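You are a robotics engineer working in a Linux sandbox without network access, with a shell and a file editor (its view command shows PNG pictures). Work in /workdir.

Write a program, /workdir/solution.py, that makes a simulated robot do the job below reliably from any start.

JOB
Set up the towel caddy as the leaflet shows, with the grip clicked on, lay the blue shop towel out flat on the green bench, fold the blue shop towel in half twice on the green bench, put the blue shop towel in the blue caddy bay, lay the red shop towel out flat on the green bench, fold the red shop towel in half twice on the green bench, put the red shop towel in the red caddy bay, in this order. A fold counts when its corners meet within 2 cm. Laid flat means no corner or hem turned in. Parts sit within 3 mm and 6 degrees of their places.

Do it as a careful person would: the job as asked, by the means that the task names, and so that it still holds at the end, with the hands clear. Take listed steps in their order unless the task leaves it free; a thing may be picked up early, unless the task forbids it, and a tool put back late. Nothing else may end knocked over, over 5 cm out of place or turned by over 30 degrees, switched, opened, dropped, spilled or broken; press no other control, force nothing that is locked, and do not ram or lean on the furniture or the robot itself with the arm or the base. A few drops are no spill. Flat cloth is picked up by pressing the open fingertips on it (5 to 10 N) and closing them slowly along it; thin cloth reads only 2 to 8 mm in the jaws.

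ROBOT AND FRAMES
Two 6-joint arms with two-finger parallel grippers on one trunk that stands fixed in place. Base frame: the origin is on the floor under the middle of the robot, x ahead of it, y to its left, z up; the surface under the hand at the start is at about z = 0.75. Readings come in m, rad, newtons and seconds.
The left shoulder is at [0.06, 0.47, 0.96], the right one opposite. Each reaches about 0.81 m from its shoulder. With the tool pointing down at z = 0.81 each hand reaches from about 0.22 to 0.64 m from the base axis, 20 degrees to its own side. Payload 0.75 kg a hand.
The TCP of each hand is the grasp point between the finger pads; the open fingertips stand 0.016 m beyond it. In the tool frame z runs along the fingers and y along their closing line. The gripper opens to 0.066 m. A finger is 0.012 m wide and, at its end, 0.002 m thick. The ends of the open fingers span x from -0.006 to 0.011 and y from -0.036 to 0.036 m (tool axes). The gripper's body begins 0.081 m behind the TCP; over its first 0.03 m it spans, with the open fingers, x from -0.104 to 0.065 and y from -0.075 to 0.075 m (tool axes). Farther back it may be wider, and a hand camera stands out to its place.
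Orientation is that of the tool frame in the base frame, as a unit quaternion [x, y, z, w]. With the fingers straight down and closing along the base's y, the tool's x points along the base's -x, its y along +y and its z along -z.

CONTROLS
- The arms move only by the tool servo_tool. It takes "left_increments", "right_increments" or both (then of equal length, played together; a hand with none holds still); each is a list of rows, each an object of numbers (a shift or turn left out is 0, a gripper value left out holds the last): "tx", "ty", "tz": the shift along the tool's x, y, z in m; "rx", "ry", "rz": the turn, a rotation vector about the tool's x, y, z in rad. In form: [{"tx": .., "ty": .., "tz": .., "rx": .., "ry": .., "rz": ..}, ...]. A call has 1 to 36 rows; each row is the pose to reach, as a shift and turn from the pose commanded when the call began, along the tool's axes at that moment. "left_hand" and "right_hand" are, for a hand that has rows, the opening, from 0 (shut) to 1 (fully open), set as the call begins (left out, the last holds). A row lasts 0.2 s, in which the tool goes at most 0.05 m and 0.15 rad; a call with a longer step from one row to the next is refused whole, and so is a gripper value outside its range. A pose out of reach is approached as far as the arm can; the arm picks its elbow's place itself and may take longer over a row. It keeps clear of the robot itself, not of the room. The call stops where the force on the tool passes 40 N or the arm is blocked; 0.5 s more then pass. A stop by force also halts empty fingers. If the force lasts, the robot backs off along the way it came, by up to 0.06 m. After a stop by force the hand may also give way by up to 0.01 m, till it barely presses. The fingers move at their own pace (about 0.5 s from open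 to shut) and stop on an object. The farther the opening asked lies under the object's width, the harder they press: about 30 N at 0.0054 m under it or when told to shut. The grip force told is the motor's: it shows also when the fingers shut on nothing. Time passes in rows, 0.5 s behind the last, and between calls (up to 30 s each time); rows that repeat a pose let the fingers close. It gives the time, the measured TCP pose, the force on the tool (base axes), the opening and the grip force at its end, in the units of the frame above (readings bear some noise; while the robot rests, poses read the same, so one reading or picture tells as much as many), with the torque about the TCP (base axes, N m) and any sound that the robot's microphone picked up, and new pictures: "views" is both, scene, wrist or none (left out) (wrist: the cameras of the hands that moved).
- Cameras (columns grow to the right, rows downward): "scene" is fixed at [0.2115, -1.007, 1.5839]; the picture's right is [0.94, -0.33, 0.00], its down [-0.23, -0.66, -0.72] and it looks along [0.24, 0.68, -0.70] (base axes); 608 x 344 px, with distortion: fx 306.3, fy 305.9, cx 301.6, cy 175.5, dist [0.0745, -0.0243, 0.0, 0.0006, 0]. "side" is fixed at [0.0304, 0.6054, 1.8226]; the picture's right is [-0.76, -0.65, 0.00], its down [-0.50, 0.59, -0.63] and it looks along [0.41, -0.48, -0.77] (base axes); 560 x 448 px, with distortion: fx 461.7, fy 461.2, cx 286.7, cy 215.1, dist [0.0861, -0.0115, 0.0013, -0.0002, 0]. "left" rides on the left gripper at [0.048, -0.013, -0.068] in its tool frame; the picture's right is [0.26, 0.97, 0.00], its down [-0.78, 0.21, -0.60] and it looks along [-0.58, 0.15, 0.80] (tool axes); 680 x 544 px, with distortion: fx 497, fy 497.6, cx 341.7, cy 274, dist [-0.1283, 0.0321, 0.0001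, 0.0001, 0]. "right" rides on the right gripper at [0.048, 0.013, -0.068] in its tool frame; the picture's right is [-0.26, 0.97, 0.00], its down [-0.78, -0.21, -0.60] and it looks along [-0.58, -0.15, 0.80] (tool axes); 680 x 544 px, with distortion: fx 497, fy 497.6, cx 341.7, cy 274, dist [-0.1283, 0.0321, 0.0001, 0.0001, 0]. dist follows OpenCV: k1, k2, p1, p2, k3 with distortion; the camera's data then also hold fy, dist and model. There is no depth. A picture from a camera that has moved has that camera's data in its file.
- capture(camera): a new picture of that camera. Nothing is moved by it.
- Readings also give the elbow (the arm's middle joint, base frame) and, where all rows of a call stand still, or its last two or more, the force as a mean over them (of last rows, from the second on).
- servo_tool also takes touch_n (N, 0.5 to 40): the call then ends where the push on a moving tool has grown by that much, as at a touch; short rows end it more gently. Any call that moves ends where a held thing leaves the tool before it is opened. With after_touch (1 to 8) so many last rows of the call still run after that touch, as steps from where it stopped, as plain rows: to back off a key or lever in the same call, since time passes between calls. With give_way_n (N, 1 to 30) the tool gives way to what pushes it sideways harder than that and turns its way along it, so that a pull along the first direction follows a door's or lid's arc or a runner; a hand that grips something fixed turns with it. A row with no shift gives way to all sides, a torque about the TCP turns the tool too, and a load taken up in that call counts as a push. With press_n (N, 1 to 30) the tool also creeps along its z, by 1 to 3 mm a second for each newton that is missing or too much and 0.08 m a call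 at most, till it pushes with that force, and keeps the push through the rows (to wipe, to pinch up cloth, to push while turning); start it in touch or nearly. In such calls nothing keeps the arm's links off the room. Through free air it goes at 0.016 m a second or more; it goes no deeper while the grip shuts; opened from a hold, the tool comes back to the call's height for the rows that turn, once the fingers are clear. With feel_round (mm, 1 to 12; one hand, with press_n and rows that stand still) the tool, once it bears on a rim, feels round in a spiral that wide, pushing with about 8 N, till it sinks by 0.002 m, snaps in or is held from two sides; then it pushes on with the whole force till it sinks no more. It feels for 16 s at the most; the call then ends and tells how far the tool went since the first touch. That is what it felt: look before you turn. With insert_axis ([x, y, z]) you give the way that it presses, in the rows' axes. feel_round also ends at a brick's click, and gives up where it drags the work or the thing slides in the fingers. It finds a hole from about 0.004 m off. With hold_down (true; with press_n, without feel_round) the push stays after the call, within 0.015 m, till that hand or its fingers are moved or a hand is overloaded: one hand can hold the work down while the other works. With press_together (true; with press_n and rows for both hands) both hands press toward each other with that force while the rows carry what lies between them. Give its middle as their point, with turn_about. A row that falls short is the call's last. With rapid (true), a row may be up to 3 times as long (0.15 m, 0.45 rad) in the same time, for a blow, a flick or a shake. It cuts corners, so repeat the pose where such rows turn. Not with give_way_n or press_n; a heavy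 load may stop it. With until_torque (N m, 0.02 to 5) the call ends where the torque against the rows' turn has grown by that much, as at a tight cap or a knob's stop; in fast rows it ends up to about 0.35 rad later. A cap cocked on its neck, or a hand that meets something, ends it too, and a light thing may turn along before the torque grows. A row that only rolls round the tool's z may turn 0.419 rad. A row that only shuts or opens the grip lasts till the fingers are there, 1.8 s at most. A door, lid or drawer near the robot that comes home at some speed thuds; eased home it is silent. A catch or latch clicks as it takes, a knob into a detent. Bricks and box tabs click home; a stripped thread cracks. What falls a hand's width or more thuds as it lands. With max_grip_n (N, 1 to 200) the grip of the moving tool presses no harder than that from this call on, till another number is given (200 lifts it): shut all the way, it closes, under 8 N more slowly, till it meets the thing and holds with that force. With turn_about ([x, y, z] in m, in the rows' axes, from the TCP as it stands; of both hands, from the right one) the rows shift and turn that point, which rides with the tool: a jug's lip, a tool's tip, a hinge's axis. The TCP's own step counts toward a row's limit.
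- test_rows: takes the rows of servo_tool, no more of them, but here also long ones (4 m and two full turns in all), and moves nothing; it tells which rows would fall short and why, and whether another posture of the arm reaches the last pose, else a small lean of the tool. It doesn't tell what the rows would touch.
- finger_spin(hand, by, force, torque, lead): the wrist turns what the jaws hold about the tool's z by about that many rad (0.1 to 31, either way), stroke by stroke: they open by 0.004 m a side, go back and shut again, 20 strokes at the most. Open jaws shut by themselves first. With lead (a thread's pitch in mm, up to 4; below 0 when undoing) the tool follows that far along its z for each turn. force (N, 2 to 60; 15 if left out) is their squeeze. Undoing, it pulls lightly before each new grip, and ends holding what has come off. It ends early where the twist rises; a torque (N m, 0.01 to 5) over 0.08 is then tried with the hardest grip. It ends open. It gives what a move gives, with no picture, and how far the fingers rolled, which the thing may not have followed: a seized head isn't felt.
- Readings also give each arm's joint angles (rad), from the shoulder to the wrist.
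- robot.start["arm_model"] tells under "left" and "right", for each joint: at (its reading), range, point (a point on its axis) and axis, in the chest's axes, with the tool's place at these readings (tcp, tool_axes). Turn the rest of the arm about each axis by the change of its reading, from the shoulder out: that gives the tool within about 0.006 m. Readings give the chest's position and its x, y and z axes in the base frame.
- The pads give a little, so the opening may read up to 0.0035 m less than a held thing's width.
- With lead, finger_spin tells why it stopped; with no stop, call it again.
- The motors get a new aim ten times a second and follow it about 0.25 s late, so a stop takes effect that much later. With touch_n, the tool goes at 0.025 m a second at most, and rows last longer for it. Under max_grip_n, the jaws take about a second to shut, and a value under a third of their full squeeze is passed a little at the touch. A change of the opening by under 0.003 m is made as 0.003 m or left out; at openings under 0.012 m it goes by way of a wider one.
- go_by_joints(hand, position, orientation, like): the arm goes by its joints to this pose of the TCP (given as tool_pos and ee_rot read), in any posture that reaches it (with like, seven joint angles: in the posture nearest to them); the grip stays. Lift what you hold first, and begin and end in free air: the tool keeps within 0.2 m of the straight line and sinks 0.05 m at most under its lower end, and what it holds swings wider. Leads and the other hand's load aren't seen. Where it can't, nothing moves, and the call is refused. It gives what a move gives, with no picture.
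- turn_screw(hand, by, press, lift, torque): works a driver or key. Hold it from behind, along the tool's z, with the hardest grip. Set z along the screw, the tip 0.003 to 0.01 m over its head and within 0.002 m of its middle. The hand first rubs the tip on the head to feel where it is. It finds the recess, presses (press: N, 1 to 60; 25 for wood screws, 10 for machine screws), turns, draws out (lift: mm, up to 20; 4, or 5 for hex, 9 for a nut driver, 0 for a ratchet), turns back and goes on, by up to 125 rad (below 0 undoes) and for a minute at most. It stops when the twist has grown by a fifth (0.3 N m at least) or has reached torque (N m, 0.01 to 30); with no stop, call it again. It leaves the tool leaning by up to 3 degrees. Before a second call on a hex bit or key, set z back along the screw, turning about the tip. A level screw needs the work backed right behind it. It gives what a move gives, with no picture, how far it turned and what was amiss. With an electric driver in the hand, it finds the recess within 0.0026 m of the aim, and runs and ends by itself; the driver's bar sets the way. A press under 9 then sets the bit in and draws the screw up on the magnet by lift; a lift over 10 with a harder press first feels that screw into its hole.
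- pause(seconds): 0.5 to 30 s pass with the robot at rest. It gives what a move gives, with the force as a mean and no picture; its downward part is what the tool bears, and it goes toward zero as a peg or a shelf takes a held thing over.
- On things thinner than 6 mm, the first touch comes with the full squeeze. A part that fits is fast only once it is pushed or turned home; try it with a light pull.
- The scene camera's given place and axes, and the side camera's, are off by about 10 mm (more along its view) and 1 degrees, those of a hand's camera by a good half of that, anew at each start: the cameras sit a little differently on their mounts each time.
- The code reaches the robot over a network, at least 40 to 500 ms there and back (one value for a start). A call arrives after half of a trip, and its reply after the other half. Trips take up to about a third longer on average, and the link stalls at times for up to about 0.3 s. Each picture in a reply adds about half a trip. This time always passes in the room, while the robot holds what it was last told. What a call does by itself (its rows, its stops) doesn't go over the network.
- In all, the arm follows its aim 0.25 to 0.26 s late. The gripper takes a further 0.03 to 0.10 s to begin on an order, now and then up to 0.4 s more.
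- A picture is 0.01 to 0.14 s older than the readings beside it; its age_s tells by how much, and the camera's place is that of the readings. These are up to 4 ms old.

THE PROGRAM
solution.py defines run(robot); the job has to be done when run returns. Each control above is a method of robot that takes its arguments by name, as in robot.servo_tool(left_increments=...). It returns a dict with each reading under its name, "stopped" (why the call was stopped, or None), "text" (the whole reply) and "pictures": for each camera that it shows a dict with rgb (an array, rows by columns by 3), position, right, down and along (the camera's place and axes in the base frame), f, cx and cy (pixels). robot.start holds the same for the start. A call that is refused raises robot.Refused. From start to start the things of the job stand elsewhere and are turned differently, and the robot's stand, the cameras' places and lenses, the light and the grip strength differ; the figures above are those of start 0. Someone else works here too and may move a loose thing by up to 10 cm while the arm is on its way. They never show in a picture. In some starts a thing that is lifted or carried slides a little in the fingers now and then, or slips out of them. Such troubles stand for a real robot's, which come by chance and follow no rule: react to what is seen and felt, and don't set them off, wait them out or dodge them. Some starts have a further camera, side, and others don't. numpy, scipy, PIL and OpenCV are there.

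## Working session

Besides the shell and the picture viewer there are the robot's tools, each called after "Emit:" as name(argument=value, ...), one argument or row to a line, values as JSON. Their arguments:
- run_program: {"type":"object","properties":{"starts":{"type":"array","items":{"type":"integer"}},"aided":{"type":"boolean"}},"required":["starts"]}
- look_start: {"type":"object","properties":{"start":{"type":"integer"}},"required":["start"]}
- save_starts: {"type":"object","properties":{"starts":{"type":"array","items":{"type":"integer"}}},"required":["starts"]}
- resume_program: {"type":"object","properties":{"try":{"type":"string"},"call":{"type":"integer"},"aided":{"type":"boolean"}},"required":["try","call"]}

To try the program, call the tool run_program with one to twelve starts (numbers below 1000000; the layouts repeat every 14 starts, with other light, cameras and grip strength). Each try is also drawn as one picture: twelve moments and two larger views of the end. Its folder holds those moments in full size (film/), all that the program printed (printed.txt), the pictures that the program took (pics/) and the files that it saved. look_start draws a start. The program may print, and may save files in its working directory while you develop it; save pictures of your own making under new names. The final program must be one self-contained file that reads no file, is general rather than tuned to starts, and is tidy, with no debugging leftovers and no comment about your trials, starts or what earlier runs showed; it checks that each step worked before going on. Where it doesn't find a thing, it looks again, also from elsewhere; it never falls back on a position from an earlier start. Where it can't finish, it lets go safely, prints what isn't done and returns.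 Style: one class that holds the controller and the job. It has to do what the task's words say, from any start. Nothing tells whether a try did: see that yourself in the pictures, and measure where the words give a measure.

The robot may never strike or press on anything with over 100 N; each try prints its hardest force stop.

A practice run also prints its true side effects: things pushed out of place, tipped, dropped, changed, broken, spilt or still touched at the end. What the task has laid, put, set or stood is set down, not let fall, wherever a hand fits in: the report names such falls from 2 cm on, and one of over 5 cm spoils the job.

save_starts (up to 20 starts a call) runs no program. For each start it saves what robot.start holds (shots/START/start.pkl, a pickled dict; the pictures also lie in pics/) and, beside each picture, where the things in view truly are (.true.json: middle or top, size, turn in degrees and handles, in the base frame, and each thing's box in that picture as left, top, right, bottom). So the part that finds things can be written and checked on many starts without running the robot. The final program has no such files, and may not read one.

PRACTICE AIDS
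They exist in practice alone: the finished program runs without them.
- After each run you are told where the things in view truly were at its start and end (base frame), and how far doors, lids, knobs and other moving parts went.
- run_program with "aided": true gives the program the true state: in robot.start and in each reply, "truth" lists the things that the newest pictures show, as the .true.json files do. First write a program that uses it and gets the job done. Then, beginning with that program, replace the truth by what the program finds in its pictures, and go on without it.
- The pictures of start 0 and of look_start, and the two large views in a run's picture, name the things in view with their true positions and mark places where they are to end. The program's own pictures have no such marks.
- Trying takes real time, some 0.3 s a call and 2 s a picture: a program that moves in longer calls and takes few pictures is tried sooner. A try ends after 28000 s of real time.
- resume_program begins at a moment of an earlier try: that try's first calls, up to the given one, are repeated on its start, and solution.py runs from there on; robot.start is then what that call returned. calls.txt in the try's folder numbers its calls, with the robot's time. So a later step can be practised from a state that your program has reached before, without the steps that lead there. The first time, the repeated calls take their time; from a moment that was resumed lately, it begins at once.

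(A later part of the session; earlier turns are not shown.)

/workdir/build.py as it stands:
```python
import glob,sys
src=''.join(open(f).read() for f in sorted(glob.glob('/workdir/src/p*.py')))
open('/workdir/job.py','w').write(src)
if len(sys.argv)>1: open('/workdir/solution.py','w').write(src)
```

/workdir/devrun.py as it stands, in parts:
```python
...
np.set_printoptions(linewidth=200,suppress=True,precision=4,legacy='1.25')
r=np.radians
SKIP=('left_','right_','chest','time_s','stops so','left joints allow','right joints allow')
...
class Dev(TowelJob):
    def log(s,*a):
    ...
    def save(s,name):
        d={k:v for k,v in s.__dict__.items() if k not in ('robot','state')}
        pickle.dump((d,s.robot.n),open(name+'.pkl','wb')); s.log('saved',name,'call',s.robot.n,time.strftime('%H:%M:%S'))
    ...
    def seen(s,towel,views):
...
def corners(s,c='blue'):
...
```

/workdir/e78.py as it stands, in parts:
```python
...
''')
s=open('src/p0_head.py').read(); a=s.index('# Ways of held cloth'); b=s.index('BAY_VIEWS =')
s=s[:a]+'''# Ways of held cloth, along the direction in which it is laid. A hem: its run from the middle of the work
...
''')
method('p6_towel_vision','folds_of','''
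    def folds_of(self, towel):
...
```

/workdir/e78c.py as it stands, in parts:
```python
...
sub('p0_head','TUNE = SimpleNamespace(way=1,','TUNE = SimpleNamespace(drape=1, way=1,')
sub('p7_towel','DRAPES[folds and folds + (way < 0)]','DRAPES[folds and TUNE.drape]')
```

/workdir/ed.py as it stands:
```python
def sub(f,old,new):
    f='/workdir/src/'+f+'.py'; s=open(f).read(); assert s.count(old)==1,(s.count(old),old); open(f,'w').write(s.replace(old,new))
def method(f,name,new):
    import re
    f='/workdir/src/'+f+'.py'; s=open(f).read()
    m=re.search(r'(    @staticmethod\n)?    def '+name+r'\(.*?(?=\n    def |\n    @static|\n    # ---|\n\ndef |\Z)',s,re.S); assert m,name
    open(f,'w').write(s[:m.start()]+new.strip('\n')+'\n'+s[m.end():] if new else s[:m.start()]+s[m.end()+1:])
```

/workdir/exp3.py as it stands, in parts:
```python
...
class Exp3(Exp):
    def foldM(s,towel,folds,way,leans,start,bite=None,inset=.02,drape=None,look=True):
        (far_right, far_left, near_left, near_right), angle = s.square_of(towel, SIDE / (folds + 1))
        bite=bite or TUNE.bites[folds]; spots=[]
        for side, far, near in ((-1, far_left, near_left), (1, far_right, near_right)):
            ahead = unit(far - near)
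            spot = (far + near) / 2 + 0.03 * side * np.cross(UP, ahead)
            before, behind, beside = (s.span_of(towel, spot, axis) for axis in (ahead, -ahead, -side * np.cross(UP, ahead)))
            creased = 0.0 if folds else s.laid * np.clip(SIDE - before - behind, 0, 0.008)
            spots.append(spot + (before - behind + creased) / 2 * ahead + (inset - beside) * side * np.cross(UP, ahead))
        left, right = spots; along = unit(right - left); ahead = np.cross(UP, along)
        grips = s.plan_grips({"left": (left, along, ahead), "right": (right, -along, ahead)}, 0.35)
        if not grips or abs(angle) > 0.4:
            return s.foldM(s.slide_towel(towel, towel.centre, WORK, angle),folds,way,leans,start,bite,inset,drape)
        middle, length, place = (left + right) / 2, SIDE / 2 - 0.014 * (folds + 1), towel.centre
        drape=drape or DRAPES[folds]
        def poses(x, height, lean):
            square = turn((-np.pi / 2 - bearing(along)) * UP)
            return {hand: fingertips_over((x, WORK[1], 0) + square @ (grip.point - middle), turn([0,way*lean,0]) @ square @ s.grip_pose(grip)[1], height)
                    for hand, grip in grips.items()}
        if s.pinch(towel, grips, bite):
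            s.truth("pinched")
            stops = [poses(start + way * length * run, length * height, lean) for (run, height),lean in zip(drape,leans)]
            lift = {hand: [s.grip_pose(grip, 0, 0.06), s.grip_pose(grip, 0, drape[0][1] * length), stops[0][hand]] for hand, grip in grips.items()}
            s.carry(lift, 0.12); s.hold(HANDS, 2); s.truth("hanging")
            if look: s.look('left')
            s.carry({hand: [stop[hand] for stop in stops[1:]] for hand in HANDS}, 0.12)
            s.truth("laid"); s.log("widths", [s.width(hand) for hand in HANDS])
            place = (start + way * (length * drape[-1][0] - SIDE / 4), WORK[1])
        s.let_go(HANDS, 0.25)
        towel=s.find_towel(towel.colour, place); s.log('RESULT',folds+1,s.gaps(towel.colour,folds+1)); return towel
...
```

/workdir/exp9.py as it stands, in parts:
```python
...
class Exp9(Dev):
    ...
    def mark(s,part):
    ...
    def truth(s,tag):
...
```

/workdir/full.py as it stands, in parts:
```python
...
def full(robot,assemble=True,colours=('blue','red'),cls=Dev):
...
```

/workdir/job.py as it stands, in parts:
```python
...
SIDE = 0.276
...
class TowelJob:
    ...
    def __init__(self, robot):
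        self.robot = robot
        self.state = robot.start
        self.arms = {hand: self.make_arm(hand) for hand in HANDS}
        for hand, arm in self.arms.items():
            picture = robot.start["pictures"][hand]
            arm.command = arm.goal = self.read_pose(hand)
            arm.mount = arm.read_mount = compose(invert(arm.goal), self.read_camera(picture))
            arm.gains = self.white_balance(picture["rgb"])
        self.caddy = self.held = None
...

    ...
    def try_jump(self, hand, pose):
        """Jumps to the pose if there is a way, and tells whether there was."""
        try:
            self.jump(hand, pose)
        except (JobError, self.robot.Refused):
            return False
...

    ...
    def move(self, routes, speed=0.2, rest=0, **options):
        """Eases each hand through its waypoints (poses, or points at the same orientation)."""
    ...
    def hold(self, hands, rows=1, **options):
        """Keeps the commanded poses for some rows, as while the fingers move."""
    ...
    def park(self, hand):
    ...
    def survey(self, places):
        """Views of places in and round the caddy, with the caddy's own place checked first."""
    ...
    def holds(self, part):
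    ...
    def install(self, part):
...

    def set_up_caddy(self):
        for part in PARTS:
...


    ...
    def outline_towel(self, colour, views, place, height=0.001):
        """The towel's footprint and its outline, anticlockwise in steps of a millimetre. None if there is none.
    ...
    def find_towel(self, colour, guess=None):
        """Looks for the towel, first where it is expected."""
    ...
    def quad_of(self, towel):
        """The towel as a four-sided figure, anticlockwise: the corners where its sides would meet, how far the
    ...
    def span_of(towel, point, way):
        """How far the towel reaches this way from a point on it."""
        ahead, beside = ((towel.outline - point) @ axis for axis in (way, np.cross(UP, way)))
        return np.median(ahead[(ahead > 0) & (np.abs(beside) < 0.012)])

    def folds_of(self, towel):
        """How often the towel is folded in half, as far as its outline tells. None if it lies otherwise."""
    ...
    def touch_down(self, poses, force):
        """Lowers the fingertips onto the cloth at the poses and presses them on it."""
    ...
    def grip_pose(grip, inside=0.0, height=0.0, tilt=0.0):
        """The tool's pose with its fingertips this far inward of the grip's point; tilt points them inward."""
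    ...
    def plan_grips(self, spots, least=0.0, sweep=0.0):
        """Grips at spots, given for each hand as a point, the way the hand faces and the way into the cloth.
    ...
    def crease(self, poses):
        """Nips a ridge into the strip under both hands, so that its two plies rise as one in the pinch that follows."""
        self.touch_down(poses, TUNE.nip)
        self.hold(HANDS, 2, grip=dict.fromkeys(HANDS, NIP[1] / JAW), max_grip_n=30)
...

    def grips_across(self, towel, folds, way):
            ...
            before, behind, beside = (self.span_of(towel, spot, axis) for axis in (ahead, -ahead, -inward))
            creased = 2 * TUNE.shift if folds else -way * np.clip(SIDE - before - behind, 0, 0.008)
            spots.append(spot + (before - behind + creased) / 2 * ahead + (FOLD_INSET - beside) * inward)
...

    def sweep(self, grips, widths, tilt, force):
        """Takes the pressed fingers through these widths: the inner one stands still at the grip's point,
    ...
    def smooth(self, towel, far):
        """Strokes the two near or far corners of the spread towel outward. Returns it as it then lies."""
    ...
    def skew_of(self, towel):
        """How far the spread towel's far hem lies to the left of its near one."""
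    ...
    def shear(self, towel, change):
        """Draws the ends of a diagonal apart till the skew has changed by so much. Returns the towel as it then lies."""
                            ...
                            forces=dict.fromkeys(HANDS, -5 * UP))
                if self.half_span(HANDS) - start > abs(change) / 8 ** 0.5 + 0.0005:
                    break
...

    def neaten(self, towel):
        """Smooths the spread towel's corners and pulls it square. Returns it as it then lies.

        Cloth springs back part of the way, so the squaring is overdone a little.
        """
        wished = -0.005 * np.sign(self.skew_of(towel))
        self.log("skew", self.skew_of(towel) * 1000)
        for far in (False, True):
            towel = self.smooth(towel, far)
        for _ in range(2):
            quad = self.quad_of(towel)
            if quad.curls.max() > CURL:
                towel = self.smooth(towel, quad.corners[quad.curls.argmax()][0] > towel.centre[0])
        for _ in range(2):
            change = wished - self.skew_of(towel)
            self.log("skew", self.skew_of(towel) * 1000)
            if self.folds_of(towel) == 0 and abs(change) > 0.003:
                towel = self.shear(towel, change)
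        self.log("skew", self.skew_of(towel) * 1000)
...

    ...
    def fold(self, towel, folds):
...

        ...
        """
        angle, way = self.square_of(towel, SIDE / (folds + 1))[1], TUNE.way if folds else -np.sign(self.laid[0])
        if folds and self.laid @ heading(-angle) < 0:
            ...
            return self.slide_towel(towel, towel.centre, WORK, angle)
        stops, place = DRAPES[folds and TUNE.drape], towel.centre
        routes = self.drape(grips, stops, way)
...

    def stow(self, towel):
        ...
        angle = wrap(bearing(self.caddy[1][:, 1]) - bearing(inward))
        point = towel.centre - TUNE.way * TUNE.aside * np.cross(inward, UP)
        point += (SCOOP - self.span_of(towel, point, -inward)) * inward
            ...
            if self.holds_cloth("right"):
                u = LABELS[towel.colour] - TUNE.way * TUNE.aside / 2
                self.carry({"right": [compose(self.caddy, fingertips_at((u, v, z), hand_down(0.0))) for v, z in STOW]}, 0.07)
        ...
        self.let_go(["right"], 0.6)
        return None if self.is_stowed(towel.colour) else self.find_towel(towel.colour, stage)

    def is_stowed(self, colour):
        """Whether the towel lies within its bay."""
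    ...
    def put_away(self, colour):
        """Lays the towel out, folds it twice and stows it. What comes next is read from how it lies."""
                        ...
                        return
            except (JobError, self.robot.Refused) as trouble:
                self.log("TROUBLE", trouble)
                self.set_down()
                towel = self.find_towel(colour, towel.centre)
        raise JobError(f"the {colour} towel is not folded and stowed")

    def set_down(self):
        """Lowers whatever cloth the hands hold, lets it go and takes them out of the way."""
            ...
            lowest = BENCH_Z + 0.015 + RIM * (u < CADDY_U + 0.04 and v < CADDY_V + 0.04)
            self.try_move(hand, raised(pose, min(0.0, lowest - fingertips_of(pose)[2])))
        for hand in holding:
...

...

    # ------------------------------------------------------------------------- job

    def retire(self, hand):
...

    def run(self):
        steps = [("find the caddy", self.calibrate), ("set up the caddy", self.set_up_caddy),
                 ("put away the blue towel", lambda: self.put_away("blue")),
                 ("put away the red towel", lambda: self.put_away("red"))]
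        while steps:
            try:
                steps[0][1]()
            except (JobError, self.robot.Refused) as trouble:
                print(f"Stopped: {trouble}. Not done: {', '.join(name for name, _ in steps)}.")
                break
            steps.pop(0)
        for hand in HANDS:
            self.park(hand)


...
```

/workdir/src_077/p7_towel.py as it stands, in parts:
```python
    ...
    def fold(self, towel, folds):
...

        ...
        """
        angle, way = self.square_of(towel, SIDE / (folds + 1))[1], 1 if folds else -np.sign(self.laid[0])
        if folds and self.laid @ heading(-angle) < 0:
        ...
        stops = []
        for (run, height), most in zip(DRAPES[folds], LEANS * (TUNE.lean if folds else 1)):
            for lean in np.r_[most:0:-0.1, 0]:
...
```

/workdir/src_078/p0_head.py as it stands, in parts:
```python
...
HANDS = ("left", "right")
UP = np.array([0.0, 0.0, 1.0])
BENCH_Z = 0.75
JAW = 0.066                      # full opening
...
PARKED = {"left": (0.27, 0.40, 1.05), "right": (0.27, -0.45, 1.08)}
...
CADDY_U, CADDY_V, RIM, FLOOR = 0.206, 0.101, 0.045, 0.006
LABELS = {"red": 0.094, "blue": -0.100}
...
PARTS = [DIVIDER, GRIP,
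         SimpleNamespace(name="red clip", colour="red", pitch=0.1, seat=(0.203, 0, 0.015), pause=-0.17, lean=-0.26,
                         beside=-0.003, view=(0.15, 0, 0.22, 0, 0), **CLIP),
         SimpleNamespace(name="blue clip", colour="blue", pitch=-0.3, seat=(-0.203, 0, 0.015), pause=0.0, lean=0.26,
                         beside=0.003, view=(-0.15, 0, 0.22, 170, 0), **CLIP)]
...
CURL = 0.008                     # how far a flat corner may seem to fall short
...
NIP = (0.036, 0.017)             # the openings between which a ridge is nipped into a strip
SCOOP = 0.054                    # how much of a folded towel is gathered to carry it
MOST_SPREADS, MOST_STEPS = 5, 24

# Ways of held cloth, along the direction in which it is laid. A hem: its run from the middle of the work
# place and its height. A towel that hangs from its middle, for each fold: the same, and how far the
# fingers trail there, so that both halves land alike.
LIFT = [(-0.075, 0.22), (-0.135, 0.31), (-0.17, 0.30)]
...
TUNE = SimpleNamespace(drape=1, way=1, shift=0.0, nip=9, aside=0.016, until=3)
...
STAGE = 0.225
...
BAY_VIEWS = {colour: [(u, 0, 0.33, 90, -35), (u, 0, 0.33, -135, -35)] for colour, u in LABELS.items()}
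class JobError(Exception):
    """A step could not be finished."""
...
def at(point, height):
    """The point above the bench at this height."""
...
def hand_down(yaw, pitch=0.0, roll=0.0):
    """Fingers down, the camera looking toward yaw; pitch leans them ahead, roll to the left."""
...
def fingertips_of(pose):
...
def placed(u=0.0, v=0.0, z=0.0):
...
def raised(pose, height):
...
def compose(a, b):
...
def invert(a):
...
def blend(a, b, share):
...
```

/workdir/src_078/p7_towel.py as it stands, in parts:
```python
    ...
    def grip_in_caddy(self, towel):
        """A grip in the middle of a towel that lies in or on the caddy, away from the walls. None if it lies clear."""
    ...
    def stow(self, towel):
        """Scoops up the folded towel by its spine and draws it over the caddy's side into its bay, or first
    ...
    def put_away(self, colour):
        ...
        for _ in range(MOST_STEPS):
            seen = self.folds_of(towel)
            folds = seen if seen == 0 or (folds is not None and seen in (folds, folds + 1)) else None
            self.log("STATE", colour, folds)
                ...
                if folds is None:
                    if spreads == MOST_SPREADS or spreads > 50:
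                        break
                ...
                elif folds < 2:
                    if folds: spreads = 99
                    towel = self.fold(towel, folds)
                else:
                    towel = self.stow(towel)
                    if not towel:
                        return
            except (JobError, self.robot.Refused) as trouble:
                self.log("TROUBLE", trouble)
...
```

```bash
cd /workdir && cat > e79.py <<'E'
from ed import *
import re
s=open('src/p0_head.py').read()
s=re.sub(r",\n          \[\(-0\.150, 0\.140.*?\]\]\nTUNE = [^\n]*\n","]\n",s,flags=re.S); open('src/p0_head.py','w').write(s)
sub('p0_head','''SCOOP = 0.054                    # how much of a folded towel is gathered to carry it
''','''SCOOP = 0.054                    # how much of a folded towel is gathered to carry it
ASIDE = 0.016                    # how far from its middle that is done, toward its loose corners
SKEW = 0.0035                    # the skew to which a towel is pulled, as it springs back a little
PIN = 0.008                      # from a stowed towel's spine to the finger that holds it down
UNEVEN = 0.178                   # the reach of a twice folded towel's outline beyond which its corners lie apart
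''')
method('p7_towel','neaten','''
    def neaten(self, towel):
        """Smooths the spread towel's corners and pulls it square. Returns it as it then lies."""
        for far in (False, True):
            towel = self.smooth(towel, far)
        for _ in range(2):
            quad = self.quad_of(towel)
            if quad.curls.max() > CURL:
                towel = self.smooth(towel, quad.corners[quad.curls.argmax()][0] > towel.centre[0])
        for _ in range(3):
            change = SKEW - self.skew_of(towel)
            self.log("skew", self.skew_of(towel) * 1000)
            if self.folds_of(towel) != 0 or abs(change) < 0.0015:
                break
            towel = self.shear(towel, change)
        self.log("skew", self.skew_of(towel) * 1000)
        return towel
''')
sub('p7_towel','> abs(change) / 8 ** 0.5 + 0.0005:','> 0.64 * abs(change) + 0.0006:')
sub('p7_towel','self.touch_down(poses, TUNE.nip)','self.touch_down(poses, 9)')
sub('p7_towel','creased = 2 * TUNE.shift if folds else','creased = 0.0 if folds else')
sub('p7_towel','TUNE.way if folds else','1 if folds else')
sub('p7_towel','DRAPES[folds and TUNE.drape]','DRAPES[folds]')
sub('p7_towel','TUNE.way * TUNE.aside * np.cross','ASIDE * np.cross')
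sub('p7_towel','TUNE.way * TUNE.aside / 2','ASIDE / 2')
sub('p7_towel','''        return None if self.is_stowed(towel.colour) else self.find_towel(towel.colour, stage)
''','''        stowed = self.find_in_bay(towel.colour)
        if not stowed:
            return self.find_towel(towel.colour, stage)
        self.flatten(stowed)
        return None
''')
method('p7_towel','is_stowed','''
    def find_in_bay(self, colour):
        """The towel if it lies within its bay, else None."""
        self.park("left")
        views = self.survey(BAY_VIEWS[colour])
        middle = compose(self.caddy, placed(LABELS[colour]))[0]
        towel = self.outline_towel(colour, views, middle, FLOOR + 0.006)
        if not towel:
            return None
        self.seen(towel, views)
        self.log("bay", np.abs((towel.outline - middle) @ self.caddy[1]).max(0) * 1000)
        return towel if np.abs((towel.outline - middle) @ self.caddy[1]).max() < 0.11 else None

    def flatten(self, towel):
        """Holds the stowed towel's spine down with one finger, and with the other strokes out the hump that the
        grip has left in its upper plies."""
        along, across, _ = self.caddy[1].T
        middle = compose(self.caddy, placed(LABELS[towel.colour] - ASIDE / 2))[0]
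        spine = min(self.span_of(towel, middle, -across) - PIN, 0.075)
        grips = self.plan_grips({"right": (at(middle - spine * across, FLOOR + 0.004), along, -across)}, 0.0, JAW / 2)
        self.log("flatten", spine * 1000, grips and grips["right"].pitch)
        widths = np.linspace(0.046, 0.065, 4)
        if grips and self.try_jump("right", self.grip_pose(grips["right"], -widths[0] / 2, 0.15)):
            for _ in range(2):
                self.move({"right": self.grip_pose(grips["right"], -widths[0] / 2, 0.045)}, grip={"right": widths[0] / JAW})
                self.sweep(grips, widths, -0.005, 6)
                self.move({"right": self.pose("right")[0] + 0.04 * UP}, speed=0.1)
                self.truth("stroked")
            self.move({"right": self.pose("right")[0] + 0.1 * UP})
''')
sub('p7_towel','''    # ------------------------------------------------------------------------- job
''','''    # ------------------------------------------------------------------------- job
''')
method('p7_towel','retire','')
method('p7_towel','run','''
    def run(self):
        steps = [("find the caddy", self.calibrate), ("set up the caddy", self.set_up_caddy),
                 ("put away the blue towel", lambda: self.put_away("blue")),
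                 ("put away the red towel", lambda: self.put_away("red"))]
        try:
            while steps:
                steps[0][1]()
                steps.pop(0)
        except self.troubles as trouble:
            print(f"Stopped: {trouble}. Not done: {', '.join(name for name, _ in steps)}.")
        self.withdraw()
''')
sub('p7_towel','''            except (JobError, self.robot.Refused) as trouble:
                self.log("TROUBLE", trouble)
                self.set_down()
''','''            except self.troubles as trouble:
                self.log("TROUBLE", trouble)
                self.withdraw()
''')
method('p7_towel','set_down','''
    def withdraw(self):
        """Lowers whatever cloth the hands hold, lets it go and takes them out of the way."""
        lowered = {}
        for hand in filter(self.holds_cloth, HANDS):
            pose = self.pose(hand)
            u, v, _ = np.abs((fingertips_of(pose) - self.caddy[0]) @ self.caddy[1])
            lowest = BENCH_Z + 0.015 + RIM * (u < CADDY_U + 0.04 and v < CADDY_V + 0.04)
            lowered[hand] = raised(pose, min(0.0, lowest - fingertips_of(pose)[2]))
        if lowered:
            self.try_move(lowered)
            self.hold(list(lowered), 3, grip=dict.fromkeys(lowered, 0.5))
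        for hand in HANDS:
            if self.pose(hand)[0][2] < BENCH_Z + 0.12:
                self.try_move({hand: raised(self.pose(hand), 0.09)})
            self.try_jump(hand, (np.array(PARKED[hand]), hand_down(0.0)))
''')
method('p7_towel','try_move','''
    def try_move(self, goals):
        """Moves the hands as far toward their goals as they can reach."""
        starts = {hand: self.pose(hand) for hand in goals}
        for share in (1.0, 0.7, 0.4):
            try:
                self.move({hand: blend(starts[hand], goal, share) for hand, goal in goals.items()}, 0.1)
                return
            except self.troubles:
                continue
''')
sub('p2_motion','except (JobError, self.robot.Refused):','except self.troubles:')
sub('p1_init','''        self.state = robot.start
''','''        self.state = robot.start
        self.troubles = (JobError, ValueError, robot.Refused)
''')
sub('p6_towel_vision','''        return np.median(ahead[(ahead > 0) & (np.abs(beside) < 0.012)])
''','''        reaches = ahead[(ahead > 0) & (np.abs(beside) < 0.012)]
        if not len(reaches):
            raise JobError(f"the {towel.colour} towel does not lie as expected")
        return np.median(reaches)
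''')
method('p5_caddy','set_up_caddy','''
    def put_aside(self):
        """Stands the held part on the bench beside the caddy."""
        spot = compose(compose(self.caddy, placed(0.0, STAGE, 0.001)), invert(self.held))
        self.move({"right": [at(self.pose("right")[0], 0.17), raised(spot, 0.1), raised(spot, 0.02)]}, speed=0.12)
        self.move({"right": spot}, speed=0.04, rest=1)
        self.hold(["right"], 3, grip={"right": 1.0})

    def set_up_caddy(self):
        for part in PARTS:
            try:
                self.install(part)
            except self.troubles:
                if self.held and self.holds(part):
                    self.put_aside()
                raise
            self.mark(part)
''')
E
PYTHONPATH=. python3 e79.py && python3 build.py && grep -n "TUNE" job.py; grep -n "TUNE" devrun.py full.py exp9.py exp6.py dry*.py | cut -c1-120; cat t51.py
```

```text
full.py:5:    s.log('TUNE',vars(TUNE)); s.calibrate(); s.save('cal')
exp9.py:18:        v=s.variants(c); vars(TUNE).update(v); s.log('VARIANT',c,v); return super().put_away(c)
exp6.py:41:    vars(TUNE).update(dict(passes=2,steps=10,until=2,colour=colour),**kw); s.style=kw.get('style','plain'); s
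exp6.py:42:    s.log('TUNE',vars(TUNE)); s.calibrate()
exp6.py:49:    vars(s).update(kw); s.log('TUNE',dict(vars(TUNE),**kw)); c=s.colour
# per fold 2: seen quad measures against the true gap
import sys,glob,re,numpy as np
for R in sys.argv[1:]:
  for d in sorted(glob.glob(f'runs/{R}*')):
    L=open(d+'/log.txt').read().split('\n')
    for i,l in enumerate(L):
        if 'TRUE plumb' in l and [x for x in L[:i] if 'STATE' in x][-1].endswith(' 1'):
            S=[x for x in L[i:] if 'SEEN' in x]
            if not S: continue
            m=re.search(r'area ([\d.]+) sides (\[.*?\]) curl (\[.*?\]) bend (\[.*?\]).*maxd\', (\d+)',S[0])
            if m:
                a,s,c,b,g=map(eval,m.groups()); print(g,d[5:],a,s,c,b,'sum',max(s)+max(c)+max(b))
```

```bash
cd /workdir && python3 t51.py 072 074 075 078 | awk '{print $NF":"$1}' | sort -n | tr '\n' ' '
```

```text
145:27 146:10 146:11 146:13 148:14 149:12 149:19 150:11 150:14 150:14 150:18 150:26 151:15 151:16 151:18 151:19 151:23 152:14 152:20 153:21 154:17 154:18 155:17 157:20 157:22 159:31 160:22 160:28 163:18 163:23 164:22 164:24 164:45 165:21 166:22 169:22 169:28 169:39 170:25 171:21 172:26 173:23 174:24 175:37 176:35 177:66 178:25 180:34 180:35 182:26 182:33 183:34 183:35 184:22 186:45 187:30 187:32 188:36 188:52 190:37 191:36 194:54 198:45 200:35 201:52 201:55 203:47 208:44 216:60 218:73 231:67 244:81 247:99 277:122 
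```

```bash
cd /workdir && cat > e79b.py <<'E'
from ed import *
sub('p0_head','''UNEVEN = 0.178                   # the reach of a twice folded towel's outline beyond which its corners lie apart
''','')
sub('p7_towel','''        self.flatten(stowed)
        return None
''','''        try:
            self.flatten(stowed)
        except self.troubles:
            self.withdraw()
        return None
''')
sub('p7_towel','''            seen = self.folds_of(towel)
''','''            seen = None if self.grip_in_caddy(towel) else self.folds_of(towel)
''')
sub('p7_towel',' or spreads > 50:',':')
sub('p7_towel','''                    if folds: spreads = 99
''','')
sub('p7_towel','''                    towel = self.stow(towel)
                    if not towel:
                        return
''','''                    stray, towel = self.stray_of(towel), self.stow(towel)
                    if not towel:
                        if stray > 0.02:
                            print(f"Not done: the corners of the {colour} towel do not meet within 2 cm.")
                        return
''')
method('p6_towel_vision','folds_of','''
    def stray_of(self, towel):
        """About how far apart the corners of the twice folded towel lie."""
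        quad = self.quad_of(towel)
        return quad.sides.max() + quad.curls.max() + quad.bends.max() - SIDE / 2 - 0.007

    def folds_of(self, towel):
        """How often the towel is folded in half, as far as its outline tells. None if it lies otherwise."""
        quad = self.quad_of(towel)
        if quad.sides.min() > SIDE - 0.03 and towel.area > 0.895 * SIDE ** 2 and quad.bends.max() < 0.0125:
            return 0
        for folds, width in ((1, SIDE), (2, SIDE / 2)):
            if np.abs(np.sort(quad.sides) - [SIDE / 2 - 0.01, SIDE / 2 - 0.005, width, width]).max() < 0.032:
                return folds if folds == 1 or self.stray_of(towel) < 0.042 else None
        return None
''')
E
PYTHONPATH=. python3 e79b.py && python3 build.py && sed -i "s/if k not in ('robot','state')}/if k not in ('robot','state','troubles')}/; s/^r=np.radians/r=np.radians; TUNE=SimpleNamespace()/" devrun.py && python3 dry2.py | tail -16
cat > solution.py <<'E'
import sys; sys.path.insert(0,'/workdir')
from exp9 import *
class Done(Exception): pass
class X(Exp9):
    def variants(s,c):
        job.SKEW=(.003,.005)[K%2]; job.PIN=(.008,.014)[K//2%2]; return dict(skew=job.SKEW,pin=job.PIN)
    def spread(s,*a):
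        if s.second: raise Done
        return super().spread(*a)
@guarded
def run(robot):
    try: full(robot,colours=('blue',),cls=X)
    except Done: pass
E
```

```text
[228 299s] widths [0.002, 0.002]
[239 314s] SEEN blue area 0.225 sides [131, 131, 131, 131] curl [1, 2, 1, 1] bend [0, 0, 0, 0] TRUE [[[320, 310, 1], [263, 245, 1], [245, 111, 1], [380, 222, 1]], 0.24, 0.808, 'maxd', 213]
[239 314s] STATE blue 2
[242 318s] stage -1.5 [133.5, 155.5, 0.0] True
[247 324s] slide right 13 -86.0 0.0 -0.00171
[255 335s] SEEN blue area 0.224 sides [130, 130, 131, 131] curl [1, 1, 1, 2] bend [0, 1, 1, 0] TRUE [[[320, 310, 1], [263, 245, 1], [245, 111, 1], [380, 222, 1]], 0.24, 0.808, 'maxd', 213]
[255 335s] STATE blue 2
[257 337s] stage -0.00121 [0.0296, 0.0224, 0.0] True
[268 350s] swept [[[4.9, 6.9, 11.5], 0.002]]
[269 355s] width 0.002
[276 364s] SEEN blue area 0.244 sides [136, 137, 136, 136] curl [1, 2, 2, 2] bend [1, 0, 1, 1] TRUE [[[320, 310, 1], [263, 245, 1], [245, 111, 1], [380, 222, 1]], 0.24, 0.808, 'maxd', 213]
[276 364s] bay [68.9, 69.2, 0.0]
[276 364s] flatten 60.6 0.0
[284 375s] swept [[[6.8, 1.8, 6.0], 0.065]]
[292 385s] swept [[[6.8, 1.8, 6.0], 0.065]]
```

```bash
cd /workdir && python3 -c "
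import solution; print(solution.job.SKEW, solution.X.second)" && cp -r src src_079
```

```text
0.0035 False
```

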